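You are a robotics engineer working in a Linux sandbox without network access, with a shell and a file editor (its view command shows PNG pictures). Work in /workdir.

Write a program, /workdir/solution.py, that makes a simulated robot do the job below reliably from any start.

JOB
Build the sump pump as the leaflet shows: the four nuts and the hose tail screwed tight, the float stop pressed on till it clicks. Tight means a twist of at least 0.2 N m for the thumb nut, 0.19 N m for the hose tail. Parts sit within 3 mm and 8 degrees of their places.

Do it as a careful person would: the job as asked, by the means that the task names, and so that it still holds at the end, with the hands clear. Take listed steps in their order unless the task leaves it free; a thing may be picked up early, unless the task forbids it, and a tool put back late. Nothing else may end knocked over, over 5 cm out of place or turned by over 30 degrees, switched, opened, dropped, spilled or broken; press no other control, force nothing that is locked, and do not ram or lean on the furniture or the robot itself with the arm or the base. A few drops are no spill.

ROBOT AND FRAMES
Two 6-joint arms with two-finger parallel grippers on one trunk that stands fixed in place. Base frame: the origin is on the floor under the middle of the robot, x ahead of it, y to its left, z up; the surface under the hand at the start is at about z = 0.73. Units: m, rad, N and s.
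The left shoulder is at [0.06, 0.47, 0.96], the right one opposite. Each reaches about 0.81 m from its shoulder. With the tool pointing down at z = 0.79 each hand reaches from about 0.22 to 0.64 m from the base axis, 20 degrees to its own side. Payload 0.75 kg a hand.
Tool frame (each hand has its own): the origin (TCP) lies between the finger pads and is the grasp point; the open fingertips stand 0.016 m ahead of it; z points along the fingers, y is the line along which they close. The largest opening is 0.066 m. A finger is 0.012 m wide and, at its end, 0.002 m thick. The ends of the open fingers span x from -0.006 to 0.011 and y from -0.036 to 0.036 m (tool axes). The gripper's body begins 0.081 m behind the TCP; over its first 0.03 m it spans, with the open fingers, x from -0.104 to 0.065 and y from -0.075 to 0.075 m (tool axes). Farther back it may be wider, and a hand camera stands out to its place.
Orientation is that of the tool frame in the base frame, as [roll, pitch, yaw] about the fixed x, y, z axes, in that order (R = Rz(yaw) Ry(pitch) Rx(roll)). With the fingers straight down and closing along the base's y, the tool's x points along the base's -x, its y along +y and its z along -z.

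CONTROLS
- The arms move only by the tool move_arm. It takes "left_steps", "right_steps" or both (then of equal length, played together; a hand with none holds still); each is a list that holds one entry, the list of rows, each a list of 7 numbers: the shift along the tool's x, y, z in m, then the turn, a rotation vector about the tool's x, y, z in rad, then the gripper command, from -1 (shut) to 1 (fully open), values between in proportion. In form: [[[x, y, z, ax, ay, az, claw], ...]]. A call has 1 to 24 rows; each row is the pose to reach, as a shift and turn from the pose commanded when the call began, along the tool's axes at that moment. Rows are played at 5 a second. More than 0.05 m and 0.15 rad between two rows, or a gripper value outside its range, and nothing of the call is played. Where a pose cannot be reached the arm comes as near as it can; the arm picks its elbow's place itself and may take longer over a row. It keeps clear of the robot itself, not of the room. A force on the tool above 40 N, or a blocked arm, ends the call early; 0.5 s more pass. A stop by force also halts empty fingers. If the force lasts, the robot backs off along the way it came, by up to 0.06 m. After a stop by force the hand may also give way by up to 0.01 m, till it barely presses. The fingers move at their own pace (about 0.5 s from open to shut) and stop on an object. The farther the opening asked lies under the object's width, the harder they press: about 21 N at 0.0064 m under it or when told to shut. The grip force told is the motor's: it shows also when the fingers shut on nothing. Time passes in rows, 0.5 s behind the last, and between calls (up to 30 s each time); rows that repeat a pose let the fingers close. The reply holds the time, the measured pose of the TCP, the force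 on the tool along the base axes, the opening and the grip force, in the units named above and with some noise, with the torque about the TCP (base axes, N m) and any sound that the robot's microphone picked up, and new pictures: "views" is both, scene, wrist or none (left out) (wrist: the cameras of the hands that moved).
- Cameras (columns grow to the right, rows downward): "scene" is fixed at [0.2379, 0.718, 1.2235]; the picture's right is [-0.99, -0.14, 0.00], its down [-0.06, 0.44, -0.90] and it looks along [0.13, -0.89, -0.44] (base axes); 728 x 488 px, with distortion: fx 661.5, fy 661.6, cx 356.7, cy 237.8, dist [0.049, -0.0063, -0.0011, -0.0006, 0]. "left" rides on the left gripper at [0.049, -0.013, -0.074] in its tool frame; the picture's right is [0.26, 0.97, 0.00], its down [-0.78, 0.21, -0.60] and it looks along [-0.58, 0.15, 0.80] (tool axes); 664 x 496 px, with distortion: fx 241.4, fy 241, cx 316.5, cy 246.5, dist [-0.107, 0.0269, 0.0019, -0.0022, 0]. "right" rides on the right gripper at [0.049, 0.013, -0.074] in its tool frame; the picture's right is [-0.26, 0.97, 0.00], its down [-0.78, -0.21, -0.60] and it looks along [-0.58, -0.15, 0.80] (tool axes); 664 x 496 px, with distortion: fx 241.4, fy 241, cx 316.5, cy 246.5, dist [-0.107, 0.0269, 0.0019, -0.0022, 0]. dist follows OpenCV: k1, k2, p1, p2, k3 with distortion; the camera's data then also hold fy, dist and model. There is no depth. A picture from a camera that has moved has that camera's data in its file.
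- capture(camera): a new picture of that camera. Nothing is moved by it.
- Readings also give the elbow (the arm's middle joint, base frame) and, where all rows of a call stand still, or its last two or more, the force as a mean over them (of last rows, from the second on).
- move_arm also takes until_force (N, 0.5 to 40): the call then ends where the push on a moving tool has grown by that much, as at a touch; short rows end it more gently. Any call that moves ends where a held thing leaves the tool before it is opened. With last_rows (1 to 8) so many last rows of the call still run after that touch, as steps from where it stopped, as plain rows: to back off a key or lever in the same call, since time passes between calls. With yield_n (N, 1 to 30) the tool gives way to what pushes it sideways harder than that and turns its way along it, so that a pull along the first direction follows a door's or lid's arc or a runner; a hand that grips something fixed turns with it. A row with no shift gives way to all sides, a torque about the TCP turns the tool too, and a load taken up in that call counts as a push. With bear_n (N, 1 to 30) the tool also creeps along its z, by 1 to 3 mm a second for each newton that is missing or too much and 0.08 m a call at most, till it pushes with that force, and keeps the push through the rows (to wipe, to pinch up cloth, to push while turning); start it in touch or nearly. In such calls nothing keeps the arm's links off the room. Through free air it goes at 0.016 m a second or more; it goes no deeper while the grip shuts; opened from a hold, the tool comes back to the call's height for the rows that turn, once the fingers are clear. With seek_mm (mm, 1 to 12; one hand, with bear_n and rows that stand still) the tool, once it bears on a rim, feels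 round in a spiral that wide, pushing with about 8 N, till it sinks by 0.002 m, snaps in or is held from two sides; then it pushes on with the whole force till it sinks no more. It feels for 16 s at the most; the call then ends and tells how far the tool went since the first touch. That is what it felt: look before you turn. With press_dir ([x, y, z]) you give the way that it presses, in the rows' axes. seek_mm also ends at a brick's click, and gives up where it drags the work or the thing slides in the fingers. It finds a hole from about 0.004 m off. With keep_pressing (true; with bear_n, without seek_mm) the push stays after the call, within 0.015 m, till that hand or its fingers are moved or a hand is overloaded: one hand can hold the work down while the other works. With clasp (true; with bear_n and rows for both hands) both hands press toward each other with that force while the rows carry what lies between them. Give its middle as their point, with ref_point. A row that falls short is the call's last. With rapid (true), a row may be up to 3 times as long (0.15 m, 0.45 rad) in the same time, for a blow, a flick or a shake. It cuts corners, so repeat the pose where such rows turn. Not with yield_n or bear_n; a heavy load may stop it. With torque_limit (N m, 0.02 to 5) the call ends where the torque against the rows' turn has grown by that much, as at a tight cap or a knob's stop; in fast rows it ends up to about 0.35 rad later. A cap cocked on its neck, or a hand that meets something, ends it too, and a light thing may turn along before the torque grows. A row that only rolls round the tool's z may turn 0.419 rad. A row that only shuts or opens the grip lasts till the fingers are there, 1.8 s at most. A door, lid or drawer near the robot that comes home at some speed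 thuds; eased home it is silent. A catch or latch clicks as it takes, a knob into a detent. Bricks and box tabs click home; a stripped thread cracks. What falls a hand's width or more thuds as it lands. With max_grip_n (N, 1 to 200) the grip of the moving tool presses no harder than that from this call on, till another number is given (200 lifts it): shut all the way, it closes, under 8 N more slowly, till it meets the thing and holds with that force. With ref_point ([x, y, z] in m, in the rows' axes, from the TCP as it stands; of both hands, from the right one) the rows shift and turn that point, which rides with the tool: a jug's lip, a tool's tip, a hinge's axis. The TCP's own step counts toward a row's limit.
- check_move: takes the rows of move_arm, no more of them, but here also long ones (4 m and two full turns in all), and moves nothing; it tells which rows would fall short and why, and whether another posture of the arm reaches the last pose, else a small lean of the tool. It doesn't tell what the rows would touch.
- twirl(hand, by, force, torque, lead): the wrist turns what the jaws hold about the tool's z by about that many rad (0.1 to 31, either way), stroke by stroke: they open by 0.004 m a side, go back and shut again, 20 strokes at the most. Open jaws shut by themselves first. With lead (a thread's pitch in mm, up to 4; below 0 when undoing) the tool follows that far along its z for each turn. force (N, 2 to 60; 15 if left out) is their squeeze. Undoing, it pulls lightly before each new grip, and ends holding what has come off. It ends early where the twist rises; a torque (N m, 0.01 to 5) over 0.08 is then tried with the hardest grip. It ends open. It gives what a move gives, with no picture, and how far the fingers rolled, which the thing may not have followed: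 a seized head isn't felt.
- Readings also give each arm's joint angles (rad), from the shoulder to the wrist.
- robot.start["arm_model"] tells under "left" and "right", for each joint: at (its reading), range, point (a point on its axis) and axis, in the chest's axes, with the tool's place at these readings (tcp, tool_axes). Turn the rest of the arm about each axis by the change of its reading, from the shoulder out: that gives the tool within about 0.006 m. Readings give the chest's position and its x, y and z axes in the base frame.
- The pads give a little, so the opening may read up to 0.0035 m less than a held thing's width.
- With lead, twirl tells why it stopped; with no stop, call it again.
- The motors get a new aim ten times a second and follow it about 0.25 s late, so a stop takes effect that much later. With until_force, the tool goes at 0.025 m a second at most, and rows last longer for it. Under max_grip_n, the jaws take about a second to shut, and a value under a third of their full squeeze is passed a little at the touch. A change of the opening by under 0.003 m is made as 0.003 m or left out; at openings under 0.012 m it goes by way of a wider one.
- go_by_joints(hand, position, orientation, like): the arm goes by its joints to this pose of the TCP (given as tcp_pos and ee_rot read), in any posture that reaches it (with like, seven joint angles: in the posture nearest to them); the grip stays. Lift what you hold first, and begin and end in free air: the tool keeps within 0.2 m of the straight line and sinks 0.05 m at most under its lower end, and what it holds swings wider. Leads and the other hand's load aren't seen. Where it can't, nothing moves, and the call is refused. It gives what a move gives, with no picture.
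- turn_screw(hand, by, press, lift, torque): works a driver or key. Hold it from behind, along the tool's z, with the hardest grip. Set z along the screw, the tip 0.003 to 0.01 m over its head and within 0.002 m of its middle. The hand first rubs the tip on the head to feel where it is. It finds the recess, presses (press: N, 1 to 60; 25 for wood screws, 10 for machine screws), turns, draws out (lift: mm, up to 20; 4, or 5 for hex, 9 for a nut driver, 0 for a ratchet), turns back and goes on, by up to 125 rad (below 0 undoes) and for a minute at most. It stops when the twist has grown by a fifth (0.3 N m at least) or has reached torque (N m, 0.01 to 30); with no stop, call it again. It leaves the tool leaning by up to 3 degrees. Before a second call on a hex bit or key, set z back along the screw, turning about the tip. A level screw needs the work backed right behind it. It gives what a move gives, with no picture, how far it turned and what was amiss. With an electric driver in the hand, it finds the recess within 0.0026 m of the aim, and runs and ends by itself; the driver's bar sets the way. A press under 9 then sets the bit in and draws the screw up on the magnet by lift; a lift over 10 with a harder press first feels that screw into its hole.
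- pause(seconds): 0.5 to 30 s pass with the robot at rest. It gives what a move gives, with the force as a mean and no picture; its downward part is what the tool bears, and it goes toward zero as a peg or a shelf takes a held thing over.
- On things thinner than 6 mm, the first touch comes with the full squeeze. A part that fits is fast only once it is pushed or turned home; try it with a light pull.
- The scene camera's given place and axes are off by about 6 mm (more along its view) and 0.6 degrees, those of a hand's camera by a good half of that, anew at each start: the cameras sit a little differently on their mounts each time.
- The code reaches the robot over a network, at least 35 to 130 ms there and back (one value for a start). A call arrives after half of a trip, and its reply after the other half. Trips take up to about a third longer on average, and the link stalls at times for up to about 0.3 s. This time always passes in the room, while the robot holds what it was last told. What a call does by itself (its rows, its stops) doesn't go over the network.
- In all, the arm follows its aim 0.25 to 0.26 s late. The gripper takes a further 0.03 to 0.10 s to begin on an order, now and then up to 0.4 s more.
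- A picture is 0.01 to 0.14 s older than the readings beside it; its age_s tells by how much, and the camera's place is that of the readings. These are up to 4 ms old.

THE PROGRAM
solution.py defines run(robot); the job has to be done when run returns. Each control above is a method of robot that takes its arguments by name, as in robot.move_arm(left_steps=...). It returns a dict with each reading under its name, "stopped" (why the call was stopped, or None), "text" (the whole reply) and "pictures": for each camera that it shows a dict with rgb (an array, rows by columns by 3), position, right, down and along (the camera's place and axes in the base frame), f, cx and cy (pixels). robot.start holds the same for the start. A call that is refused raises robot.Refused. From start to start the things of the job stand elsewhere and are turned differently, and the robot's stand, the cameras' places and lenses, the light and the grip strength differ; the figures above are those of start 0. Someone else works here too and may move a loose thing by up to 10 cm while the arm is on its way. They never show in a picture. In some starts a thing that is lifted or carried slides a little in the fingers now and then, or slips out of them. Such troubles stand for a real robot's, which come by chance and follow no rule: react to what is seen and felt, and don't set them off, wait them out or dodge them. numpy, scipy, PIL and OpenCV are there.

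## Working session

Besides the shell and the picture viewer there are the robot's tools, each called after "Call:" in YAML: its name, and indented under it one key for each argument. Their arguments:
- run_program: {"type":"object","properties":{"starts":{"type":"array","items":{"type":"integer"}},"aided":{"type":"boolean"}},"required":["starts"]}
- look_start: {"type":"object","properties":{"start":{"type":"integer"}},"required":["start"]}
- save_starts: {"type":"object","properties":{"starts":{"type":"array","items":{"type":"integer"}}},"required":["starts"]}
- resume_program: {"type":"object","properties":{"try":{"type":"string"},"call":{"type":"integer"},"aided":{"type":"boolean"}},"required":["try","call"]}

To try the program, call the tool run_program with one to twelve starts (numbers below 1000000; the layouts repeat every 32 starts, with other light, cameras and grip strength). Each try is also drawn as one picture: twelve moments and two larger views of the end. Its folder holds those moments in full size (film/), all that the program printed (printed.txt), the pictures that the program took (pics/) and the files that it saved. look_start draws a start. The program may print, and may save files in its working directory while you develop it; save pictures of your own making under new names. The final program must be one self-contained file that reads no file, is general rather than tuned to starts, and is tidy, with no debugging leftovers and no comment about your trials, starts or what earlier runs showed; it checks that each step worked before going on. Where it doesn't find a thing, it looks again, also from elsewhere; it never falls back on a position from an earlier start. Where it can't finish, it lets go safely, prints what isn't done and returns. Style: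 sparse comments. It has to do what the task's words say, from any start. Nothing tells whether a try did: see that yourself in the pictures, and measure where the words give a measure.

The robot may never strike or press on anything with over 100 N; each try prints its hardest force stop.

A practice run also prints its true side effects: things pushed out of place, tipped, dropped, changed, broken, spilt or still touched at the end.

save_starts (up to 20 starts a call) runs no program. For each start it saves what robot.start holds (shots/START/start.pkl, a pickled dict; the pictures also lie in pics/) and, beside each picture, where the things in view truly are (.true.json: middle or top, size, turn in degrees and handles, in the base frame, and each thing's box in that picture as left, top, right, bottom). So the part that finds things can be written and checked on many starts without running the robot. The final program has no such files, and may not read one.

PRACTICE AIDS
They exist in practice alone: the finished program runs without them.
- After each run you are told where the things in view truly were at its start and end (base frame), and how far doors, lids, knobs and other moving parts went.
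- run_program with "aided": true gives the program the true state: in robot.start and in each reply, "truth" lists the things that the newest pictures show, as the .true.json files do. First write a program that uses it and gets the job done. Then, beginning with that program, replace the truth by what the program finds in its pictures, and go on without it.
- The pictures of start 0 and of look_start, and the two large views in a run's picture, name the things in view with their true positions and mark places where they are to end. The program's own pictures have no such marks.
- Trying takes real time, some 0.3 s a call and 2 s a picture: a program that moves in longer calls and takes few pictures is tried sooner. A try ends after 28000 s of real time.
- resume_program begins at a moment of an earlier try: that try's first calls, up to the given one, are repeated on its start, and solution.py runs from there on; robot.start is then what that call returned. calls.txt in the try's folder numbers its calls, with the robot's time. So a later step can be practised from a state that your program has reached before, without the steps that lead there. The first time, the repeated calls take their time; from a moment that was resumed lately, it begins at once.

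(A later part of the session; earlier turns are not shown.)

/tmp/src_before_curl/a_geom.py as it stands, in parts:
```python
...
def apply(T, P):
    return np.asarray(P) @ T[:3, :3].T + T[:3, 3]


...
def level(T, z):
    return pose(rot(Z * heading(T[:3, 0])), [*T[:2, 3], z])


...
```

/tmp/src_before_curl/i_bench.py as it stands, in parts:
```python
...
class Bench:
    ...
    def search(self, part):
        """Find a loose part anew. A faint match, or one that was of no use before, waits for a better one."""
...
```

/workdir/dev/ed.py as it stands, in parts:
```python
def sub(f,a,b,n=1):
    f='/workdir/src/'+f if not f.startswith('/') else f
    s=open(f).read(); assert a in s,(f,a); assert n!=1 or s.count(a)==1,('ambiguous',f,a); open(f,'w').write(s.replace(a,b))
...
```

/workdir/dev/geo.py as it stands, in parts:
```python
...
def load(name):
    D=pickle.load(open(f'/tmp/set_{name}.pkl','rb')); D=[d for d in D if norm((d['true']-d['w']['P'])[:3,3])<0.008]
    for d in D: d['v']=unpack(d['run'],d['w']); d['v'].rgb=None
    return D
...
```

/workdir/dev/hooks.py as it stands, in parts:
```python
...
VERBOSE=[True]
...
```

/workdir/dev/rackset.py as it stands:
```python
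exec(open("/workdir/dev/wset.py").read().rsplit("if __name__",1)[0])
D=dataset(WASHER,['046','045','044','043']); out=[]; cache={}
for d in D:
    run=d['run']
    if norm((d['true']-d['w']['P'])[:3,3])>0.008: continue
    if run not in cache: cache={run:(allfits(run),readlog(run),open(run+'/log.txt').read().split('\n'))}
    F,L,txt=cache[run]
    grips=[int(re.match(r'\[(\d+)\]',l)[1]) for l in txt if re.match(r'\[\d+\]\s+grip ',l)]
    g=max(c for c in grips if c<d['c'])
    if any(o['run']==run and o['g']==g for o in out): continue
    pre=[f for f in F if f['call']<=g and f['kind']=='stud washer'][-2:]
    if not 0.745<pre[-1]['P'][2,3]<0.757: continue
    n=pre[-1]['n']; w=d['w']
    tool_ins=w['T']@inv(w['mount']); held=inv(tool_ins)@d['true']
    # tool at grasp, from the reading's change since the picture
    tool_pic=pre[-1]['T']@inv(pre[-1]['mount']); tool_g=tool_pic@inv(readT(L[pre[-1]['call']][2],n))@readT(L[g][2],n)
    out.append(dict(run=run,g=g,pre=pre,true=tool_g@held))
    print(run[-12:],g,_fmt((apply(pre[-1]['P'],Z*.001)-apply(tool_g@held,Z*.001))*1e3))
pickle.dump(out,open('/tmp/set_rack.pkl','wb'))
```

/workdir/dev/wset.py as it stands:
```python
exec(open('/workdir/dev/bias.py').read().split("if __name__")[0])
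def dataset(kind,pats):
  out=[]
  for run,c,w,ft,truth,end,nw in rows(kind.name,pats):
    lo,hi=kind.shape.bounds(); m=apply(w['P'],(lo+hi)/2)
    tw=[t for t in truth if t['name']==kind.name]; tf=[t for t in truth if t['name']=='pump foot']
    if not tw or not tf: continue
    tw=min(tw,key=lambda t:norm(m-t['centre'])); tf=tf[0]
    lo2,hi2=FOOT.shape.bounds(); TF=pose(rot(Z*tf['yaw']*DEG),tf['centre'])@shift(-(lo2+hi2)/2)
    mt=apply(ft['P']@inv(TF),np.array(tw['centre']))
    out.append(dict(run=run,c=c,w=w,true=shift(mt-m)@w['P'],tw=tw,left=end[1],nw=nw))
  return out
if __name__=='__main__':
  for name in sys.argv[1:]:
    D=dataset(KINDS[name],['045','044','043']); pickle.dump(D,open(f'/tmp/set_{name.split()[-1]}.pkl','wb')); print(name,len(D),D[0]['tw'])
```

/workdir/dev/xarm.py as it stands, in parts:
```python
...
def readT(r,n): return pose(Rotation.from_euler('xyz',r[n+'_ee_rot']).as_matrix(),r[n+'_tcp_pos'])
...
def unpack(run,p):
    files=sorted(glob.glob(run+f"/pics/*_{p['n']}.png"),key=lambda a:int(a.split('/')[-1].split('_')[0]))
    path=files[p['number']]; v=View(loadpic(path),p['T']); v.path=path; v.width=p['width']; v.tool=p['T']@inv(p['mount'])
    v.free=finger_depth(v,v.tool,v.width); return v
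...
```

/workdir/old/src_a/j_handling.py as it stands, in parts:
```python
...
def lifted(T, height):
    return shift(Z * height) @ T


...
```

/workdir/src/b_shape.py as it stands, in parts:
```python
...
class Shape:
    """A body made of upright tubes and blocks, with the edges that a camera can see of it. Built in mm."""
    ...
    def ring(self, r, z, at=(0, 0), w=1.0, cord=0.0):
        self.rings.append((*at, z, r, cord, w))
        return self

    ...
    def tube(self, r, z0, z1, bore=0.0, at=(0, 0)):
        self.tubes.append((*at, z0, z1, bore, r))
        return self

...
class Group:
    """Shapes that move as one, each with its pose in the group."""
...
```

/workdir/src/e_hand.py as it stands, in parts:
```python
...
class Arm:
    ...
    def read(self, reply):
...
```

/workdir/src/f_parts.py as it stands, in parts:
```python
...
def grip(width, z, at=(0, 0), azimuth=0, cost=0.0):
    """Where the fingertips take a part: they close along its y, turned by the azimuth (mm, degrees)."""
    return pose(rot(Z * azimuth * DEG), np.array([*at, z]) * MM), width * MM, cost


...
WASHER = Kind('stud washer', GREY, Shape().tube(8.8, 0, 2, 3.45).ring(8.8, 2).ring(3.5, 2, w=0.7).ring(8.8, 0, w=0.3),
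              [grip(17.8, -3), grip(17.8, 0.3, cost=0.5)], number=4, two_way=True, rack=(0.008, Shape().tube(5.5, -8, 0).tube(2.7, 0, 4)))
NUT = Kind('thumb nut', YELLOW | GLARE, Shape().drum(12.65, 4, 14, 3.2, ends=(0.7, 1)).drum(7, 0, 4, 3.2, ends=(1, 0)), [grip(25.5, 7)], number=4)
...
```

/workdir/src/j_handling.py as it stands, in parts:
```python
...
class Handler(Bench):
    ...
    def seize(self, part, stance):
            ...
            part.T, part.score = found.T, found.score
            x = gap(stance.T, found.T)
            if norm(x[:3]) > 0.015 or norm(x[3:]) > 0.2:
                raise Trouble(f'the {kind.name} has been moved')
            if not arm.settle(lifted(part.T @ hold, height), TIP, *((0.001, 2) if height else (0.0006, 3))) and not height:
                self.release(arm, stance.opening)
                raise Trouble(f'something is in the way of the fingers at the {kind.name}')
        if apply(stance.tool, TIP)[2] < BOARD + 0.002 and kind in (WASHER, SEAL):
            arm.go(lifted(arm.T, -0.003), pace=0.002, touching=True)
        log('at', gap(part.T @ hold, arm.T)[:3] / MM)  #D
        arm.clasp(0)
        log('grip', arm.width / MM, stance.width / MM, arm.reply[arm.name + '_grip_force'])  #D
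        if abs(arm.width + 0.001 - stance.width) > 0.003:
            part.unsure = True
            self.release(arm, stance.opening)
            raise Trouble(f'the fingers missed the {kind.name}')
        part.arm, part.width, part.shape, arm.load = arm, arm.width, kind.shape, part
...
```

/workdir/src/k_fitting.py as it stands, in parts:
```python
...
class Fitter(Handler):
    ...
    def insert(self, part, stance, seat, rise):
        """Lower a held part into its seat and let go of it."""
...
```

```bash
cd /workdir; export OMP_NUM_THREADS=1 OPENBLAS_NUM_THREADS=1; python3 - <<'E'
s=open('dev/rackset.py').read()
s=s.replace("readT(L[pre[-1]['call']][2],n))@readT(L[g][2],n)","rd(L,pre[-1]['call'],n))@rd(L,g,n)")
s=s.replace("D=dataset","def rd(L,c,n):\n    while n+'_ee_rot' not in L[c][2]: c-=1\n    return readT(L[c][2],n)\nD=dataset",1)
open('dev/rackset.py','w').write(s)
E
time python3 dev/rackset.py > /tmp/o.txt; awk '{print}' /tmp/o.txt | python3 -c "
import sys,re,numpy as np,collections
R=collections.defaultdict(list)
for l in sys.stdin:
    m=re.search(r'(\d)_start.*\[(.*)\]',l)
    if m: R[m[1]].append(eval('['+m[2]+']'))
for k,v in R.items(): v=np.array(v); print(k,len(v),v.mean(0).round(2),v.std(0).round(2))
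"; head -5 /tmp/o.txt; cat src/e_hand.py
```

```text
6 33 [-0.37  0.31  0.53] [1.21 1.14 1.34]
5 40 [ 0.4   0.42 -1.36] [1.29 1.48 1.3 ]
4 44 [ 0.18  0.1  -1.66] [1.23 0.97 0.89]
3 31 [ 0.42  0.21 -1.26] [1.38 1.1  1.02]
046_start129 376 [1.8,0.2,-1.7]
046_start129 409 [-1.7,0.1,1.4]
046_start129 525 [-0.4,-0.6,0.4]
046_start130 413 [-2.,-2.8,2.6]
046_start130 461 [2.2,-0.6,-0.6]


# ---------------------------------------------------------------- the hand

OPEN = 0.0661
TIP, EYE = np.array([2.7, 0, 16.2]) * MM, np.array([49, 0, -74]) * MM
PITCH = np.array([0, 1, 1, 0, 1, 0], bool)
STIFFNESS = np.array([260, 260, 180, 120, 120, 120])
# Cross-sections of a finger: z, x from, x to, y from, y to (mm, y counted from the pad).
FINGER = np.array([(16.2, -2.3, 7.7, 0, 1.8), (-25, -15.7, 16.4, 3.5, 18.5), (-38, -22, 19, 4.5, 23),
                   (-50, -28, 29, 5, 24), (-62, -29, 30, 6, 25), (-72, -22, 23, 7, 25)])


def finger_corners(section, width, side):
    z, x0, x1, y0, y1 = section
    return np.array([(x, side * (width / MM / 2 + y), z) for x, y in ((x0, y0), (x1, y0), (x1, y1), (x0, y1))]) * MM


def finger_edges(width):
    shape = Shape()
    for side in (1, -1):
        tip, root = (finger_corners(s, width, side) / MM for s in FINGER[:2])
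        shape.line(tip[0], tip[1], 4).line(tip[0], root[0]).line(tip[2], root[2])
    return shape


def finger_section(z):
    return [np.interp(-z, -FINGER[:, 0], v) for v in FINGER.T]


def finger_depth(view, tool, width):
    """For each pixel the depth at which it meets a finger, rather too near than too far."""
    depth, slices = np.full(view.free.shape, 9.0, np.float32), []
    levels = np.r_[np.linspace(16.2, -25, 10), -31, -38, -44, -50, -56, -62, -72]
    for side, pair in itertools.product((1, -1), zip(levels, levels[1:])):
        P = np.vstack([finger_corners(finger_section(z), width, side) for z in pair])
        P = P[:, None, None] + np.linspace(0, 1, 4)[:, None] * (P[None, :, None] - P[:, None, None])
        Q = apply(inv(view.T) @ tool, P.reshape(-1, 3))
        slices.append((Q[:, 2].min(), cv2.convexHull(np.round(np.clip(view.lens(Q), -2000, 2000)).astype(np.int32))))
    for near, hull in sorted(slices, key=lambda s: -s[0]):
        cv2.fillConvexPoly(depth, hull, near)
    depth[-45:] = 0
    return cv2.erode(depth, np.ones((5, 5), np.uint8)).astype(np.float16)


@functools.cache
def hand_balls(millimetres):
    """Balls that cover the hand at an opening."""
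    balls = []
    for z, side in itertools.product((16.2, 12, 8, 3, -2, -8, -15, -23, -31, -39, -48, -58, -70), (1, -1)):
        c = finger_corners(finger_section(z), millimetres * MM, side)
        for a, b in zip(c, np.roll(c, 1, 0)):
            n = int(norm(b - a) / (0.004 + (16 - z) * 8e-5)) + 1
            balls += [(*(a + (b - a) * k / n) / MM, 0) for k in range(n)]
    balls += [(x, y, -95, 15) for x in (-11, 11) for y in range(-64, 65, 16)]
    balls += [(0, 0, z, 33) for z in range(-115, -230, -20)]
    balls += [(x, y, -84, 14) for x in (32, 52) for y in (-13, 13)]
    balls += [(x, y, z, 18) for x, z in ((-50, -122), (-72, -118), (-92, -104), (-95, -125)) for y in (-14, 14)]
    return np.array(balls) * MM


def ahead(P):
    """Which points, given in the tool's frame, the hand's camera has in view in front of the fingers."""
    x, y, z = np.moveaxis(P - EYE, -1, 0)
    return (x > -0.48 * z) & (x < 0.15 * z) & (abs(y) < 1.1 * z)


def upward(T):
    return T[:3, 2] if T[2, 2] > 0.9 else Z


class Arm:
    """One arm. Poses are true poses: joint offsets and the camera's mount are corrected, friction is led."""

    def __init__(self, robot, name):
        self.robot, self.name = robot, name
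        start, side = robot.start, 1 if name == 'left' else -1
        self.shoulder = np.array(start['chest position']) + (0.06, 0.47 * side, 0)
        self.signs = np.array([-side, 1, 1, -side, 1, -side])
        self.offsets = np.zeros(6)
        # Where each joint rests beside its command after a move backward and after a move forward.
        self.lag = np.array([[6, 33, 17, 3, 3, 6], [-6, 8, 1, -3, -1, -6]]) * 1e-3
        self.way = np.ones(6, int)
        self.opening, self.load, self.heard, self.wood = OPEN, None, '', None
        self.read(start)
        self.command, self.synced = self.T, False
        self.mount = self.named_mount = inv(self.T) @ View(start['pictures'][name]).T
        self.fingers = 0.7

    @property
    def q(self):
        return self.reading + self.offsets

    @property
    def T(self):
        return links(self.shoulder, self.q)[0]

    def read(self, reply):
        q = np.array(reply[self.name + '_joint angles'])[[0, 1, 3, 4, 5, 6]] * self.signs
        T = links(self.shoulder, q)[0]
        R = Rotation.from_euler('xyz', reply[self.name + '_ee_rot']).as_matrix()
        weight = np.array([6.0] * 3 + [1.2] * 3)
        J = jacobian(self.shoulder, q, T[:3, 3]) * weight[:, None]
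        error = np.r_[reply[self.name + '_tcp_pos'] - T[:3, 3], rotvec(R @ T[:3, :3].T)] * weight
        self.reading = self.aim = q + np.linalg.solve(J.T @ J + np.eye(6), J.T @ error)
        self.width, self.moment = reply[self.name + '_grip_width'], np.array(reply[self.name + '_moment'])
        self.heard += str(reply.get('heard', ''))
        self.reply = reply  #D

    def sync(self):
        """Make the commanded pose known by naming it outright."""
        T = links(self.shoulder, np.clip(self.reading - self.lag.mean(0), LOW, HIGH - 0.01))[0]
        self.read(self.robot.go_by_joints(hand=self.name, position=T[:3, 3].tolist(),
                                          orientation=Rotation.from_matrix(T[:3, :3]).as_euler('xyz').tolist()))
        self.command, self.synced = T, True

    def send(self, poses, openings, **options):
        rows = [[*gap(self.command, T).tolist(), float(2 * w / OPEN - 1)] for T, w in zip(poses, openings)]
        reply = self.robot.move_arm(**{self.name + '_steps': [rows]}, **options)
        self.read(reply)
        self.command, self.opening = poses[-1], openings[-1]
        note(self, reply)  #D
        if reply['stopped'] or 'out of reach' in reply['text']:
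            self.command, self.synced = links(self.shoulder, self.reading)[0], False
            raise Trouble(f"the {self.name} arm: {reply['stopped'] or 'out of reach'}")

    def drive(self, orders, openings, **options):
        """Command these joint angles one after the other, in rows that are short enough."""
        poses, widths = [self.command], []
        for order, width in zip(orders, np.broadcast_to(openings, len(orders))):
            order[1:3] = min(order[1], HIGH[1] - 0.003), max(order[2], CRANK + 0.15)
            last, x = poses[-1], gap(poses[-1], links(self.shoulder, order)[0])
            n = int(max(norm(x[:3]) / 0.048, norm(x[3:]) / 0.145) / (3 if options.get('rapid') else 1)) + 1
            poses += [last @ step(x * k / n) for k in range(1, n + 1)]
            widths += [min(width, OPEN)] * n
        for k in range(0, len(widths), 24):
            self.send(poses[k + 1:k + 25], widths[k:k + 24], **options)

    def play(self, path, opening=None, touching=False):
        """Move through joint angles. In free air the friction is learnt anew."""
        if np.isnan(path[-1]).any():
            raise Trouble(f'the {self.name} arm cannot reach a pose')
        aim, orders, moving = self.aim, [], np.zeros(6, bool)
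        for q in (q - self.offsets for q in path if not np.isnan(q).any()):
            far = abs(q - aim) > 0.0012
            self.way, aim, moving = np.where(far, q > aim, self.way), np.where(far, q, aim), moving | far
            orders.append(q - np.where(moving | touching & PITCH, self.lag[self.way, range(6)], self.lag.mean(0)))
        self.drive(orders, self.opening if opening is None else opening)
        if touching:
            self.aim = np.where(moving | PITCH, aim, self.aim)
        elif self.synced:
            error = np.clip(self.reading - q, -0.02, 0.02) * moving
            self.lag[self.way, range(6)] += 0.35 * error
            self.lag[1 - self.way, range(6)] += 0.15 * error

    def roll(self, q, rolls, openings):
        """Roll the wrist briskly about joint angles q; the other joints are led back to q while the fingers are open."""
        far = abs(q - self.q) > 0.002
        self.way = np.where(far, q > self.q, self.way)
        lags = [np.where(far & (width > 0), self.lag[self.way, range(6)], self.lag.mean(0)) for width in openings]
        self.drive(q - self.offsets - lags + np.outer(rolls, np.eye(6)[5]), openings, rapid=True)

    def clasp(self, opening, **options):
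        """Move only the fingers."""
        aim = self.aim
        self.send([self.command] * 2, [min(opening, OPEN)] * 2, **options)
        self.aim = aim

    def line(self, T, pace):
        start = self.T
        x = gap(start, T)
        n = int(max(norm(x[:3]) / pace, norm(x[3:]) / (4 * pace))) + 1
        return solve(self.shoulder, np.array([start @ step(x * k / n) for k in range(1, n + 1)]))

    def go(self, T, pace=0.02, **options):
        self.play(self.line(T, pace), **options)

    def rise(self, height, pace=0.007):
        """Go straight up, as far as the arm reaches."""
        path = self.line(lifted(self.T, height), pace)
        path = path[np.cumprod(path[:, 2] > CRANK + 0.16) > 0]
        if len(path):
            self.play(path)

    def height(self, goal):
        """How far the load is above a pose."""
        return (self.T @ self.load.held - goal)[:3, 3] @ upward(goal)

    def over(self, goal, height):
        """The tool's pose that holds the load so far above a pose."""
        return shift(upward(goal) * height) @ goal @ inv(self.load.held)

    def pressing(self, T, force):
        """The joint angles that make the soft joints press straight down at a pose."""
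        q = solve(self.shoulder, T)
        return q - force * jacobian(self.shoulder, q, T[:3, 3])[2] / STIFFNESS

    def settle(self, T, point=TIP, within=0.0005, tries=3, pace=0.006):
        """Go to a pose and correct until a point of the hand is there; False if the hand is held up above it."""
        lag = self.lag.copy()
        for k in range(tries + 3):
            self.go(T, pace)
            error = apply(self.T, point) - apply(T, point)
            if k and error[2] > max(0.005, 0.85 * above):
                self.lag = lag
                return False
            if norm(error * (1, 1, 0.4)) < (within if k < tries - 1 else max(2 * within, 0.0015)):
                break
            above = error[2]
        return True

    def balls(self):
        """Balls that cover the hand and what it holds."""
        if self.load:
            return np.vstack([hand_balls(int(self.width / MM)), skin_balls(self.load.kind.shape, self.load.held)])
        return hand_balls(round(self.opening / MM))

    def route(self, goal, things, margin=0.015):
        """A way for the joints that keeps the hand off the things, over higher and higher detours."""
        balls, ends = self.balls(), (self.q, goal)

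        def room(q):
            return clearance(moved(links(self.shoulder, q)[0], balls), things, margin)

        def raised(q, height):
            T = lifted(links(self.shoulder, q)[0], height)
            inward = unit((self.shoulder - T[:3, 3]) * (1, 1, 0))
            for back in np.arange(0, 0.2, 0.005):
                if strain(self.shoulder, shift(inward * back) @ T) < np.inf:
                    return solve(self.shoulder, shift(inward * back) @ T)
            return q

        spots = [(links(self.shoulder, q)[0][:3, 3], room(q) - 0.003) for q in ends]
        top = max(p[2] for p, _ in spots)
        best = (-np.inf, None)
        for height in (None, 0, 0.02, 0.05, 0.08, 0.12, 0.17):
            stops = [] if height is None else [raised(q, top + height - p[2]) for q, (p, _) in zip(ends, spots)]
            stops, path = [ends[0], *stops, ends[1]], []
            for a, b in zip(stops, stops[1:]):
                x = gap(links(self.shoulder, a)[0], links(self.shoulder, b)[0])
                n = int(max(norm(x[:3]) / 0.012, abs(b - a).max() / 0.06)) + 1
                path += [a + (b - a) * k / n for k in range(1, n + 1)]
            worst = 0
            for q in path:
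                p = links(self.shoulder, q)[0][:3, 3]
                need = min(margin, *(gap0 + 0.15 * norm(p - p0) for p0, gap0 in spots))
                worst = min(worst, room(q) - need)
                if worst < best[0]:
                    break
            best = max(best, (worst, path), key=lambda b: b[0])
            if worst == 0:
                break
        if best[0] < -0.01:
            raise Trouble(f'the {self.name} arm finds no free way')
        return best[1]

    def travel(self, T, things, opening=None):
        goal = solve(self.shoulder, T)
        if np.isnan(goal).any():
            raise Trouble(f'the {self.name} arm cannot reach a pose')
        if not self.synced:
            self.sync()
        self.opening = max(self.opening, opening or 0)
        path = self.route(goal, things)
        n = len(path)
        self.play([path[k] for k in range(n) if k < 1 or k >= n - 2 or (n - k) % 2 == 0] + path[-1:], opening)

    def viewpoint(self, point, things, distance, along=-Z, spins=range(0, 360, 20)):
        """The handiest tool pose that shows a point above the fingers from about this direction, or None."""
        ray = self.mount[:3, :3] @ unit([0, -0.5, 1])
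        out = unit((point - self.shoulder) * (1, 1, 0))
        q0, options = self.q, []
        for lean, spin in itertools.product((0, 0.15, 0.3, 0.5, 0.75, 1.1), spins):
            v = unit(along + lean * out)
            R = rot(v * spin * DEG) @ rot(swing(-Z, v)) @ rot(Z * heading(out)) @ DOWN @ rot(swing(ray, Z))
            T = pose(R, point - v * distance - R @ self.mount[:3, 3])
            if strain(self.shoulder, T) < np.inf:
                q = solve(self.shoulder, T)
                options.append((5 * lean + 0.3 * abs(q - q0).max() + 0.3 * abs(q[3]), T))
        for _, T in sorted(options, key=lambda o: o[0]):
            if clearance(moved(T, self.balls()), things) > 0.015:
                return T

    def picture(self):
        view = View(self.robot.capture(camera=self.name)['pictures'][self.name], self.T @ self.mount)
        view.arm, view.reading, view.width = self, self.reading, self.width
        view.free = finger_depth(view, self.T, self.width)
        return view

    def find_fingers(self, view):
        """Correct the camera's mount by where the fingertips show, if they show better than before."""
        bare = view.bare()
        bare.T = self.named_mount
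        shape, sigma = finger_edges(view.width), [0.005] * 3 + [0.004] * 3
        best = max((fit([bare], shape, shift(d), sigma, (8, 5, 3, 2, 1, 1), np.eye(4))
                    for d in itertools.product((-0.005, 0, 0.005), repeat=3)), key=lambda f: f.score)
        log('fingers', self.name, best.score, best.T[:3, 3] / MM)  #D
        if best.score > self.fingers:
            self.mount, self.fingers = inv(best.T) @ self.named_mount, best.score
real	0m13.878s
user	0m13.276s
sys	0m0.323s
```

```bash
cd /workdir; cat src/k_fitting.py
```

```text
# ---------------------------------------------------------------- building the pump

class Seat:
    """Where a part comes to rest on its guide, with heights over that (mm).

    entry: it meets its stud, rod or bore; clear: it passes over all else; lift: the hand needs room from here up;
    loose: it may be let go; floor: the hand lowers it no farther; thread: how far it is screwed on from there.
    """

    def __init__(self, kind, at, entry, clear=0, guide=FOOT, lift=0, loose=4.5, floor=-5, thread=0):
        self.kind, self.guide, self.at, self.part, self.done = kind, guide, np.array(at) * MM, None, False
        self.entry, self.clear, self.lift = entry * MM, max(entry, clear) * MM, lift * MM
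        self.loose, self.floor, self.thread = loose * MM, floor * MM, thread * MM
        self.turned, self.twists, self.tight = 0, [], 0


def leaflet():
    crosswise = [STUDS[k] for k in (0, 2, 1, 3)]
    return [Seat(SHAFT, (0, 0, 3.5), 13.7, 20), Seat(SCREEN, (0, 0, 0), 17.2, 80),
            Seat(BUSH, (0, 0, 13.7), 60.3, guide=SHAFT), Seat(CASING, (0, 0, 17.2), 43.5, 62),
            Seat(IMPELLER, (0, 0, 22.7), 51.3, guide=SHAFT), Seat(SEAL, (0, 0, 19.1), 5, 42, CASING, 36, 10.5, 5),
            Seat(MOTOR, (0, 0, 42), 18.7, 38),
            *[Seat(WASHER, (*at, 48), 12.7, lift=5, loose=10.4, floor=4) for at in crosswise],
            *[Seat(NUT, (*at, 55.2), 5.5, 8, thread=5.2) for at in crosswise],
            Seat(VALVE, (*OUTLET, 21), 22.7, guide=CASING, lift=4, loose=11, floor=3),
            Seat(TAIL, (*OUTLET, 39), 5, 17, CASING, thread=6),
            Seat(FLOAT, (*ROD, 7.5), 84.5), Seat(STOP, (*ROD, 83), 9, loose=10.5, floor=0)]


# How the fingers take a threaded part: its width there, their height over its final place, the turn that is surely free.
WRENCH = {NUT: (0.0255, 0.0045, 34), TAIL: (0.0226, 0.030, 13), STOP: (0.0, 0.0158, 0)}
TIGHT = 5


class Fitter(Handler):
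    """Fits the parts one after the other."""

    def __init__(self, robot):
        super().__init__(robot)
        self.seats, self.troubles = leaflet(), (Trouble, robot.Refused, ValueError)
        self.perch = Seat(WASHER, (*ROD, 82), 10, floor=0)

    def stretch(self, T):
        """How far the hands have to stretch for the studs of a foot at this pose; most so across the motor."""
        studs = apply(T, np.c_[STUDS, np.zeros(4)] * MM)[:, :2]
        ways = np.array([arm.shoulder[:2] - studs for arm in self.arms])
        across = np.maximum(0, (unit(ways) * unit(T[:2, 3] - studs)).sum(-1))
        return (np.maximum(0, np.linalg.norm(ways, axis=-1) - 0.58) * (1 + 2 * across ** 2)).min(0).max()

    def handier(self):
        """A pose for the foot that is worth the move, the small parts in its way and the space it needs; or None."""
        start, options = self.foot.T, []
        small = [p for p in self.loose() if p.kind.round and not p.kind.rack]
        fixed, outline = self.bodies(self.foot, *small) + self.racks, FOOT.shape.skin()[FOOT.shape.skin()[:, 2] < 0][::3]
        room = min(clearance(skin_balls(*self.foot.body), self.bodies(self.foot) + self.racks), 0.012) - 0.002
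        overhang = max(beyond(self.board, apply(start, outline)).max(), 0)
        for x, y, yaw in itertools.product(np.arange(-40, 1, 8) * MM, np.arange(-40, 41, 8) * MM, range(-16, 17, 8)):
            T = shift((x, y, 0)) @ start @ pose(rot(Z * yaw * DEG))
            x0 = gap(self.origin, T)
            if norm(x0[:2]) < 0.041 and abs(x0[5]) < 0.35 and beyond(self.board, apply(T, outline)).max() <= overhang:
                options.append((self.stretch(T) + 0.1 * np.hypot(x, y) + 0.0002 * abs(yaw), T))
        least, best = self.stretch(start) - 0.012, None
        for cost, T in sorted(options, key=lambda o: o[0]):
            if cost > least:
                break
            swept = np.vstack([skin_balls(FOOT.shape, start @ step(gap(start, T) * u)) for u in (1, 0.5)])
            blockers = [p for p in small if clearance(swept, [p.body], room) < room]
            if cost + 0.012 * len(blockers) < least and clearance(swept, fixed, room) >= room:
                least, best = cost + 0.012 * len(blockers), (T, blockers, swept[:, :3])
        return best

    def draw_near(self):
        """Slide the bare foot by a few centimetres if its far studs are hard to reach."""
        foot, start, better = self.foot, self.foot.T, self.handier()
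        if not better:
            return
        T, blockers, swept = better
        log('DRAW', self.stretch(start), self.stretch(T), (T - start)[:3, 3] / MM, gap(start, T)[5] / DEG, [p.kind.name for p in blockers])  #D
        for part in [arm.load for arm in self.arms if arm.load] + blockers:
            self.bring(part, None, 0, swept)
        move = self.plan(foot, T, 0.01)
        show(foot, move)  #D
        if move:
            arm = move.take.arm
            self.seize(foot, move.take)
            try:
                arm.settle(foot.T @ inv(start) @ T @ inv(foot.held), within=0.002, tries=2, pace=0.004)
            finally:
                self.release(arm, move.take.opening)
            self.find_pump(arm)

    def guide(self, seat):
        return next(p for p in self.parts if p.kind is seat.guide and p.place is not None)

    def site(self, seat):
        return self.guide(seat).T @ shift(seat.at)

    def spots(self, part, avoid, anyhow=False):
        """A washer can also pass from hand to hand on the tip of the float rod."""
        yield from super().spots(part, avoid, anyhow)
        perch = self.site(self.perch)
        if part.kind is WASHER and clearance(skin_balls(WASHER.shape, perch), self.bodies(self.foot)) > 0.005:
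            yield perch @ SPINS, 0

    def set_down(self, part, stance):
        if stance.T[2, 3] < PLATE + 0.07 or part.kind is not WASHER:
            return super().set_down(part, stance)
        self.insert(part, stance, self.perch, 0.025)
        part.place, part.relays = None, part.relays + 1

    def aim(self, arm, seat, fresh):
        """Look at the load, the pump and the part that guides the load."""
        view, guide = arm.picture(), self.guide(seat)
        if arm.load:
            self.see_load(arm, view)
        if not self.locate(view, fresh) and fresh:
            self.find_pump(arm)
            raise Trouble('the pump was not seen well')
        if guide.kind is SHAFT:
            upright = self.foot.T @ level(guide.place, guide.place[2, 3])
            guesses = [guide.T] + [upright @ pose(rot(S[:3, 0] * 0.04)) for S in SPINS[::4] if fresh]
            found = self.see(view, guide, upright if fresh else guide.T,
                             doubt(sigmas(0.0003, 0.0003, 0.04 if fresh else 0.006, 0.002)), guesses=guesses)
            if fresh and not self.failures and found.count > 7 and found.score < 0.3:
                raise Trouble('the ceramic shaft is not seen in its place')
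            if found.count > 9 and found.score > (0.35 if found.count > 20 else SEEN):
                guide.place = pose((inv(self.foot.T) @ found.T)[:3, :3], guide.place[:3, 3])
        elif guide.kind is CASING:
            found = self.see(view, guide, guide.T, doubt(sigmas(0.0003, 0.0001, 0.001, 0.004)))
            if found.count > 60 and found.good:
                guide.place = level(inv(self.foot.T) @ found.T, guide.place[2, 3])
        guide.T = self.foot.T @ guide.place
        return view

    def wiggle(self, arm, goal, radius, force):
        """Circle with the load, widest along the line of sight, while it presses lightly; True if it sinks."""
        before, sight = arm.height(goal), unit(goal[:3, 3] - apply(arm.T, EYE)) * (1, 1, 0)
        radii = radius * np.minimum(np.minimum(np.arange(1, 25) / 12, np.arange(23, -1, -1) / 3), 1)
        oval = np.eye(3) + 0.8 * np.outer(sight, sight)
        poses = [shift(r * oval @ rot(Z * 0.8 * k) @ X) @ arm.over(goal, before) for k, r in enumerate(radii)]
        arm.play([arm.pressing(T, force) for T in poses], touching=True)
        log('  wiggle', radius / MM, gap(goal, arm.T @ arm.load.held)[:3] / MM, arm.reply[arm.name + '_wrist_force'])  #D
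        return arm.height(goal) < before - 0.0015

    def insert(self, part, stance, seat, rise):
        """Lower a held part into its seat and let go of it."""
        arm, held, site = stance.arm, part.held, self.site(seat)
        spin = pose((inv(site) @ stance.T)[:3, :3])
        part.goal = site @ spin
        tool = arm.over(part.goal, rise)
        aside = shift(-0.025 * unit(tool[:3, 0] * (1, 1, 0))) @ tool
        self.visit(arm, aside if seat.guide is SHAFT and strain(arm.shoulder, aside) < np.inf else tool)
        heights = [seat.clear + 0.007] + [seat.entry + 0.008] * bool(seat.clear > seat.entry + 0.015) + [seat.entry + 0.004]
        for k, height in enumerate(heights):
            self.aim(arm, seat, k == 0)
            goal, slip = self.site(seat) @ spin, gap(held, part.held)
            if norm(slip[:3]) > 0.005 or norm(slip[3:]) > 0.12 or norm((goal - site)[:3, 3]) > 0.018:
                raise Trouble(f'the {part.kind.name} has to be aimed anew')
            arm.settle(arm.over(goal, height), part.held[:3, 3], 0.0004, 3 if height == heights[-1] else 2)
        log('  start', gap(goal, arm.T @ part.held)[:3] / MM, gap(goal, arm.T @ part.held)[3:] / DEG)  #D
        arm.heard, radii, light = '', [0.0014, 0.0027], part.kind is WASHER
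        for _ in range(5):
            if self.lower(arm, goal, max(seat.entry - 0.008, seat.floor), 0.003, 0.003 if light else 0.0045):
                self.lower(arm, goal, seat.floor, 0.005, 0.003 if light else 0.0045)
            left = arm.height(goal) - seat.loose
            if left < -0.0025 or not radii or (left < -0.0005 and len(radii) < 2):
                break
            if not self.wiggle(arm, goal, radii[0], 1.5 if light else 2.5):
                radii.pop(0)
        self.see_load(arm, arm.picture())
        x, threaded = gap(goal, part.T), seat.entry > 0.05 or self.failures > 1
        log('  left', (x[2] - seat.loose) / MM, x[:3] / MM, x[3:] / DEG)  #D
        if (x[2] > seat.loose or norm(x[3:5]) > 0.25) and not (threaded and x[2] < seat.entry - 0.005):
            raise Trouble(f'the {part.kind.name} does not go in')
        if part.kind is STOP:
            self.push(arm)
        self.release(arm, arm.width + 0.007)
        part.T, part.place, seat.part = goal, inv(self.foot.T) @ goal, part
        self.check(arm, seat)

    def push(self, arm):
        """Press down harder and harder, until something is heard to snap home or the hand slips."""
        start = arm.T
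        with contextlib.suppress(Trouble):
            for force in range(4, 33, 4):
                sunk = (start - arm.T)[2, 3]
                if self.snapped() or sunk > 0.012:
                    break
                arm.play([arm.pressing(lifted(start, -sunk), force - less) for less in (3, 2, 1, 0)], touching=True)
                log('  push', force, gap(start, arm.T)[:3] / MM, arm.reply[arm.name + '_wrist_force'], arm.heard)  #D

    def snapped(self):
        return any(word in arm.heard for arm in self.arms for word in ('snap', 'click'))

    def check(self, arm, seat):
        """See that a part sits in its seat; where it shows elsewhere, it is loose again."""
        part, kind = seat.part, seat.kind
        for close in (False, True):
            for view in self.look(part.middle, 0.17, arm=arm) if close else [arm.picture()]:
                self.locate(view, fresh=close)
                found = self.see(view, part, part.T, doubt(sigmas(0.0012, 0.002, 0.04, 0.02 - 0.018 * kind.round)), 0.004)
                x = gap(part.T, found.T)
                log('CHECK', kind.name, found.good, x[:3] / MM, x[3:] / DEG)  #D
                if found.good and max(norm(x[:2]), x[2], norm(x[3:]) / 32) < (0.006 if kind is SEAL else 0.0035):
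                    if kind in (SCREEN, CASING, MOTOR):
                        part.place = level(inv(self.foot.T) @ found.T, part.place[2, 3])
                    return
                if close and found.good:
                    part.T, part.place, seat.part = found.T, None, None
                    raise Trouble(f'the {kind.name} does not sit right')
        T, place, part.place, seat.part = part.T, part.place, None, None
        if self.search(part) and not part.near(T):
            raise Trouble(f'the {kind.name} fell off')
        part.T, part.place, part.lost, seat.part = T, place, False, part

    def wrench(self, seat):
        """The best way to stand over a threaded part: the arm, its lean, and the wrist's range that is free."""
        rolls, things, site = np.arange(-2.8, 2.81, 0.07), self.things(seat.part), self.site(seat)[:3, 3]
        balls, away = hand_balls(round(WRENCH[seat.kind][0] / MM) + 6), unit((site - self.foot.T[:3, 3]) * (1, 1, 0))
        stands, best = [], (np.inf, None)
        for arm, back, out in itertools.product(self.arms, (0, 3, 6, 9, 13, 18, 24, 30, 36), (0, 4, 8, 12)):
            inward = unit((arm.shoulder - site) * (1, 1, 0))
            lean = swing(Z, Z + np.tan(back * DEG) * inward + np.tan(out * DEG) * away)
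            tool = self.grip_pose(seat, arm, lean, 0)
            cost = max(strain(arm.shoulder, T, 0.7) for T in (tool, lifted(tool, 0.025))) + 6 * norm(lean)
            stands.append((cost + 0.3 * self.failures * self.dice.random(), arm, lean, tool))
        for cost, arm, lean, tool in sorted(stands, key=lambda s: s[0]):
            if cost + 0.3 >= best[0]:
                break
            tools = np.array([tool @ pose(rot(Z * roll)) for roll in rolls])
            runs, count = ndimage.label([abs(T[2, 1]) < 0.22 and all(
                clearance(moved(lifted(T, h), balls), things, 0.003) >= 0.003 for h in (0, 0.025)) for T in tools])
            for run in (np.flatnonzero(runs == k + 1)[:42] for k in range(count)):
                total = cost + 16 / len(run) + self.blindness(tools[run[[len(run) // 2]]], 0.03)[0]
                if len(run) > 4 and total < best[0]:
                    best = total, arm, lean, rolls[run[0]], rolls[run[-1]]
        if best[1] is None:
            raise Trouble(f'no hand can turn the {seat.kind.name}')
        return best[1:]

    def grip_pose(self, seat, arm, lean, roll):
        """The tool's pose round a threaded part, with the wrist at this roll."""
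        site = self.site(seat)
        point = apply(site, Z * (WRENCH[seat.kind][1] + 0.004 - seat.thread))
        R = rot(lean) @ rot(swing(Z, site[:3, 2])) @ rot(Z * heading(point - arm.shoulder)) @ DOWN
        return pose(R @ rot(Z * roll), point) @ shift(Z * (0.004 - TIP[2]))

    def stroke(self, arm, q, reach, opening, careful):
        """Open, roll back, shut and roll on. Returns the twist that is left on the wrist."""
        if careful:
            arm.clasp(opening)
            arm.roll(q, [-reach], [opening])
            arm.clasp(0)
            arm.roll(q, [reach] * 2, [0] * 2)
        else:
            arm.roll(q, [arm.q[5] - q[5]] + [-reach] * 4 + [reach] * 2, [opening] * 3 + [0] * 4)
        return -arm.moment @ arm.T[:3, 2]

    def screw(self, seat, arm, lean, middle, half):
        """Turn a part, by short strokes near its end, until the pads slip on it; False if the fingers lose it."""
        width, _, free = WRENCH[seat.kind]
        opening, end, astray, was_near = width + 0.007, seat.turned + 1.5 * free + 6, True, False
        for count in itertools.count():
            if seat.tight >= TIGHT or seat.turned > end:
                return True
            near = seat.turned > free or seat.tight > 0
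            if astray or near != was_near or count % 12 == 0:
                arm.clasp(opening)
                if count:
                    arm.roll(q, [0], [opening])
                if count % 12 == 0:
                    self.aim(arm, seat, fresh=False)
                tool = self.grip_pose(seat, arm, lean, middle) @ shift(-X * 0.002 * near)
                arm.settle(tool, within=0.0006)
                q = solve(arm.shoulder, tool)
            reach = min(half, 0.25 if seat.tight else 0.36 if near else 0.8)
            twist = self.stroke(arm, q, reach, opening, careful=seat.tight > 0)
            log('  stroke', count, twist, arm.width / MM, gap(tool, arm.T)[:3] / MM, arm.reply[arm.name + '_wrist_force'], seat.turned)  #D
            if abs(arm.width - width) > 0.004:
                return False
            seat.twists.append(twist)
            seat.turned, astray, was_near = seat.turned + 2 * reach, norm(gap(tool, arm.T)[:3]) > 0.004, near
            hard = twist > min(np.median(seat.twists[:8]), 0.11) + 0.085
            seat.tight = seat.tight + 1 if hard else max(0, seat.tight - 0.5 * (not astray))

    def tighten(self, seat):
        part, (arm, lean, low, high) = seat.part, self.wrench(seat)
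        middle, opening = (low + high) / 2, WRENCH[seat.kind][0] + 0.007
        log('WRENCH', arm.name, norm(lean) / DEG, low / DEG, high / DEG)  #D
        self.visit(arm, lifted(self.grip_pose(seat, arm, lean, middle), 0.03), opening)
        self.aim(arm, seat, fresh=True)
        arm.settle(lifted(self.grip_pose(seat, arm, lean, middle), 0.012), within=0.001, tries=2)
        held = self.screw(seat, arm, lean, middle, (high - low) / 2)
        self.release(arm, opening)
        view = self.aim(arm, seat, fresh=False)
        home = self.site(seat) @ shift(-Z * seat.thread)
        found = max((self.see(view, part, lifted(home, h), doubt(sigmas(0.0007, 0.003, 0.02, 0.002)))
                     for h in (0, seat.thread)), key=lambda f: f.score)
        left = gap(home, found.T)[2]
        log('TIGHT', part.kind.name, seat.tight, len(seat.twists), left / MM)  #D
        if seat.tight < TIGHT and not found.good:
            self.check(arm, seat)
        if not held or (left > 0.003 if found.good else seat.tight < TIGHT):
            seat.tight = min(seat.tight, TIGHT - 2) * (left < 0.003)
            raise Trouble(f'the {part.kind.name} is not tight')
        part.T, part.place = home, inv(self.foot.T) @ home

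    def press(self, seat):
        """Press the float stop home with the shut fingertips."""
        arm, lean, low, high = self.wrench(seat)
        self.visit(arm, lifted(self.grip_pose(seat, arm, lean, (low + high) / 2), 0.03), 0.004)
        self.aim(arm, seat, fresh=True)
        arm.clasp(0)
        tool = self.grip_pose(seat, arm, lean, (low + high) / 2) @ shift(-X * TIP[0])
        arm.settle(lifted(tool, 0.012))
        arm.go(lifted(tool, -0.002), pace=0.002, touching=True)
        self.push(arm)
        arm.go(arm.T, touching=True)
        arm.rise(0.03)
        if not self.snapped():
            raise Trouble('the float stop did not click')

    def fill(self, seat):
        """Put the handiest loose part into a seat, unless a lost one turns out to have dropped into it."""
        loose = [p for p in self.parts if p.kind is seat.kind and p.place is None]
        for part in loose:
            if part.lost and self.search(part) and part.near(self.site(seat)):
                part.T, seat.part = self.site(seat), part
                part.place = inv(self.foot.T) @ part.T
                return self.check(self.nearest(part.middle), seat)
        loose = [part for part in loose if not part.lost]
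        if not loose:
            raise Trouble(f'the {seat.kind.name} was not found')
        rise = max(seat.clear + 0.015, CRUISE - self.site(seat)[2, 3])
        goal = self.site(seat) @ shift(Z * seat.lift)

        def cost(part):
            move = self.plan(part, goal, rise - seat.lift)
            return -1 if part.arm else move.cost if move else 20 + norm(part.middle - goal[:3, 3])
        part = min(loose, key=cost) if loose[1:] else loose[0]
        for other in [arm.load for arm in self.arms if arm.load not in (None, part)]:
            self.bring(other, None, 0)
        if part.arm and self.failures in ((5,) if part.kind is WASHER else (2, 5)):
            self.bring(part, None, 0)
        self.insert(part, self.bring(part, goal, rise - seat.lift), seat, rise)

    def mount(self, seat):
        shaft = self.seats[0]
        if seat.kind is BUSH and self.failures:
            self.check(self.nearest(self.foot.middle), shaft) if shaft.part else self.fill(shaft)
        if seat.part is None:
            self.fill(seat)
        if seat.thread:
            self.tighten(seat)
        if seat.kind is STOP and not self.snapped():
            self.press(seat)
        if seat.kind in (SCREEN, CASING, MOTOR, NUT, TAIL, FLOAT):
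            self.join(seat.part)

    def persist(self, action, tries):
        """Repeat an action until it works."""
        for self.failures in range(tries):
            try:
                if self.failures:
                    self.recover()
                return action()
            except self.troubles as trouble:
                log('TROUBLE', trouble)  #D
                checkpoint(self, f'trouble{_ROBOT[0].calls}')  #D
                if self.failures == tries - 1:
                    raise

    def build(self):
        if not self.pump:
            self.persist(self.calibrate, 2)
        if not self.surveyed:
            self.persist(lambda: self.identify(self.survey()), 2)
            checkpoint(self, 'survey')  #D
        if not self.seats[0].done:
            self.origin = self.foot.T
            self.persist(lambda: self.failures < 3 and self.draw_near(), 5)
            checkpoint(self, 'near')  #D
        for seat in self.seats:
            if not seat.done:
                self.persist(lambda: self.mount(seat), 8)
                seat.done = True
                checkpoint(self, f'{self.seats.index(seat):02d}{seat.kind.name.split()[-1]}')  #D

    def leave(self):
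        """Set down what the hands hold, and take them out of the way."""
        self.recover()
        for arm in self.arms:
            if arm.load:
                self.bring(arm.load, None, 0)
        for arm in self.arms:
            self.park(arm)


def run(robot):
    fitter = Fitter(robot)
    for action in (fitter.build, lambda: fitter.persist(fitter.leave, 3)):
        try:
            action()
        except fitter.troubles as trouble:
            print(f'Stopped: {trouble}.')
    missing = [seat.kind.name for seat in fitter.seats if not (seat.done and seat.part)]
    print('Not done: ' + ', '.join(missing) if missing else 'The pump is built.')
```

```bash
cd /workdir; export OMP_NUM_THREADS=1 OPENBLAS_NUM_THREADS=1; cat > /tmp/t.py <<'E'
exec(open('/workdir/dev/xarm.py').read())
VERBOSE[0]=False
D=pickle.load(open('/tmp/set_rack.pkl','rb'))
for d in D:
    d['v']=[unpack(d['run'],p) for p in d['pre']]
    for v in d['v']: v.rgb=None
def ev(shape):
    shape.middle=Z*.001; G=Group([(shape,np.eye(4)),(WASHER.rack[1],np.eye(4))]); E=[]
    for d in D:
        T=level(d['pre'][0]['P'],0.75)
        for v,side in zip(d['v'],(.005,.001)):
            T=fit([v],G,T,[side,side,min(side,.003),.02,.02,.002],(2.5,1.5,1,1)).T
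        E.append((apply(T,Z*.001)-apply(d['true'],Z*.001))*1e3)
    E=np.array(E); return E.mean(0).round(2),E.std(0).round(2),np.percentile(E[:,2],[2,98]).round(1)
for r,h,w in((8.8,3.5,.7),(8.9,3.5,.7),(9,3.5,.7),(8.9,3.5,.1),(8.9,3.7,.7),(8.9,3.3,.7)):
    print(r,h,w,ev(Shape().tube(r,0,2,3.45).ring(r,2).ring(h,2,w=w).ring(r,0,w=0.3)),flush=True)
E
python3 /tmp/t.py
```

```text
8.8 3.5 0.7 (array([-0.32,  0.11,  0.53]), array([1.32, 1.13, 1.22]), array([-2.3,  3. ]))
8.9 3.5 0.7 (array([-0.04,  0.18, -0.36]), array([1.28, 1.09, 1.16]), array([-2.9,  2. ]))
9 3.5 0.7 (array([ 0.24,  0.24, -1.23]), array([1.31, 1.19, 1.11]), array([-3.6,  1. ]))
8.9 3.5 0.1 (array([ 0.04,  0.19, -0.55]), array([1.3 , 1.11, 1.17]), array([-3. ,  1.9]))
8.9 3.7 0.7 (array([ 0.03,  0.19, -0.53]), array([1.28, 1.09, 1.13]), array([-2.9,  1.8]))
8.9 3.3 0.7 (array([-0.05,  0.17, -0.32]), array([1.3, 1.1, 1.2]), array([-3. ,  2.2]))
```

```bash
cd /workdir; cat dev/ed.py; python3 - <<'E'
import sys; sys.path.insert(0,'dev')
from ed import *
sub('f_parts.py',"[grip(17.8, -3), grip(17.8, 0.3, cost=0.5)]","[grip(17.8, -4.6), grip(17.8, 0.3, cost=1.5)]")
sub('k_fitting.py',"12.7, lift=5, loose=10.4, floor=4)","12.7, lift=6.5, loose=10.4, floor=4)")
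sub('j_handling.py',"arm.go(lifted(arm.T, -0.003), pace=0.002, touching=True)","arm.go(lifted(arm.T, -0.004), pace=0.002, touching=True)")
E
python3 dev/lg.py 046_start155 40 150 | head -90
```

```text
def sub(f,a,b,n=1):
    f='/workdir/src/'+f if not f.startswith('/') else f
    s=open(f).read(); assert a in s,(f,a); assert n!=1 or s.count(a)==1,('ambiguous',f,a); open(f,'w').write(s.replace(a,b))
def between(f,a,b,new):
    f='/workdir/src/'+f; s=open(f).read(); i=s.index(a); j=s.index(b,i) if b else len(s); open(f,'w').write(s[:i]+new+s[j:])
54 found casing .78 [498.3,391.5,764.9] .58 False e 1.5,-3.5,.7 tilt .6/0 yaw -92/-92.0
54 label [3.1,-46.5,-69.4,-5.]
54 found motor .70 [493.2,-432.5,782.3] 9.04 True e -1.8,-.5,2.3 tilt 9.0/9 yaw 41/41.0
54 found float .80 [519.7,-177.7,760.8] .25 False e -1.3,-.7,.8 tilt .3/0
54 found seal .78 [590.3,-173.5,756.2] .20 False e -1.7,-.5,2.2 tilt .2/0
54 found valve .73 [348.9,156.6,759.3] .34 False e -.1,-1.4,.3 tilt .3/0
54 found float stop .57 [608.2,-287.1,750.2] .04 True 
54 found nut .74 [360.8,-367.7,749.7] .10 False e 53.8,-163.7,6.7 tilt .1/90
54 found nut .73 [649.9,-319.8,740.4] 32.19 True e -2.1,-.8,1.4 tilt 32.2/34
54 found nut .70 [305.5,-204.9,743.1] 88.73 True e -1.5,-.9,.1 tilt 88.7/90
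54 found nut .68 [312.1,-352.2,742.7] 54.80 True e 5.1,-148.2,-.3 tilt 54.8/90
54 found impeller .78 [429.6,-87.9,765.5] .27 False e -1.4,-.9,1.5 tilt .3/0
54 found screen .72 [597.9,103.5,751.9] .06 False e .9,-3.5,1.9 tilt .1/0
54 found washer .73 [452.3,197.9,751.6] .04 False e .3,-3.1,.6 tilt .0/0
54 found washer .71 [397.1,200,751.5] .06 False e .1,-1.0,.5 tilt .1/0
54 found washer .70 [452.4,145.7,751.8] .06 False e .4,-3.3,.8 tilt .1/0
54 found washer .69 [397.2,147.7,751.2] .04 False e .2,-1.3,.2 tilt .0/0
54 found tail .59 [663.6,256.1,758.4] 20.04 True 
54 found bush .72 [505.8,-124.9,746.9] .03 False e -1.2,-.9,.9 tilt .0/0
54 found shaft .66 [595.7,35.5,780.6] .33 False e -1.3,-1.5,1.6 tilt .3/0
54 checkpoint survey call 54 t 104.10 real 236 cpu 36
54 checkpoint near call 54 t 104.10 real 236 cpu 36
54 PLAN shaft 1.1 direct take left .0 at [595.8,35.7,743.6] grasp 36 lean 36 w 8 put left .2 at [380.4,35.2,757.] grasp 36 lean 37 w 8
57 see shaft .72 70 col .99 [2.3,-3.1,.8] [-.4,-.7,0] e -2.0,-4.8,2.3 tilt .6/0
59 see shaft .70 105 col .95 [.2,.5,.3] [0,-.6,0] e -1.8,-4.4,2.6 tilt 1.1/0
60 at [.4,-.4,.3]
61 grip 6.40 8.00 33.40
63 see shaft .25 50 col .93 [.6,-1.7,-.2] [-.5,-.1,-.1] e -8.8,-.1,2.1 tilt 4.2/14
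63 see shaft .54 35 col .99 [19.6,.2,2.] [0,-18.8,.1] e -2.6,-4.0,1.8 tilt 14.8/14
63 PLAN shaft .0 direct take - put left .0 at [380.4,35.2,757.] grasp 17 lean 18 w 6
64 !! left stopped in row 12 (left hand): arm was blocked; commanded pose is now measured one
64 TROUBLE left arm: stopped in row 12 (left hand): arm was blocked; commanded pose is now measured one
65 !! left heard: thud
70 inspect shaft None
74 inspect shaft None
80 inspect shaft .44
126 inspect shaft .44
130 inspect shaft .36
130 found shaft .44 [338.7,64.6,791.] .19 True e -122.3,-17.4,7.0 tilt .2/11
130 PLAN shaft .2 direct take left .1 at [338.6,64.6,754.] grasp 0 lean 0 w 8 put left .1 at [380.4,35.2,757.] grasp 0 lean 1 w 8
134 see shaft .68 26 col .99 [4.1,.1,.9] [.7,0,0.] e -118.9,-19.7,7.9 tilt .5/11
136 see shaft .61 32 col .99 [0,.8,.4] [.1,.1,0] e -118.5,-19.1,8.3 tilt .7/11
140 at [.5,.3,1.4]
141 grip 8.00 8.00 32.60
143 see shaft .47 19 col .99 [1.2,1.9,-.5] [1.4,-1.9,0.] e -127.7,-11.9,24.3 tilt 4.6/10
143 see shaft .50 20 col .99 [2.5,1.8,.6] [1.5,-3.5,.1] e -127.5,-12.2,25.3 tilt 4.1/10
143 PLAN shaft .1 direct take - put left .1 at [380.4,35.2,757.] grasp 3 lean 3 w 9
145 see shaft .23 33 col .99 [-1.7,.7,0.] [.6,1.7,0] e -104.0,-46.1,30.6 tilt 4.7/11
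145 see shaft .31 47 col .99 [-11.8,2.5,7.1] [2.3,11.3,0.] e -101.6,-43.3,37.1 tilt 13.8/11
145 TROUBLE shaft is not seen in fingers
146 PLAN shaft 16.4 relay take - put left .1 at [377.5,126.4,742.] grasp 3 lean 3 w 11
147 !! left stopped in row 7 (left hand): arm was blocked; commanded pose is now measured one
147 TROUBLE left arm: stopped in row 7 (left hand): arm was blocked; commanded pose is now measured one
148 !! left stopped in row 9 (left hand): arm was blocked; commanded pose is now measured one
148 TROUBLE left arm: stopped in row 9 (left hand): arm was blocked; commanded pose is now measured one
149 !! left stopped in row 8 (left hand): arm was blocked; commanded pose is now measured one
149 TROUBLE left arm: stopped in row 8 (left hand): arm was blocked; commanded pose is now measured one
150 PLAN shaft 16.6 relay take - put left .3 at [377.5,126.4,742.] grasp 3 lean 3 w 13
```

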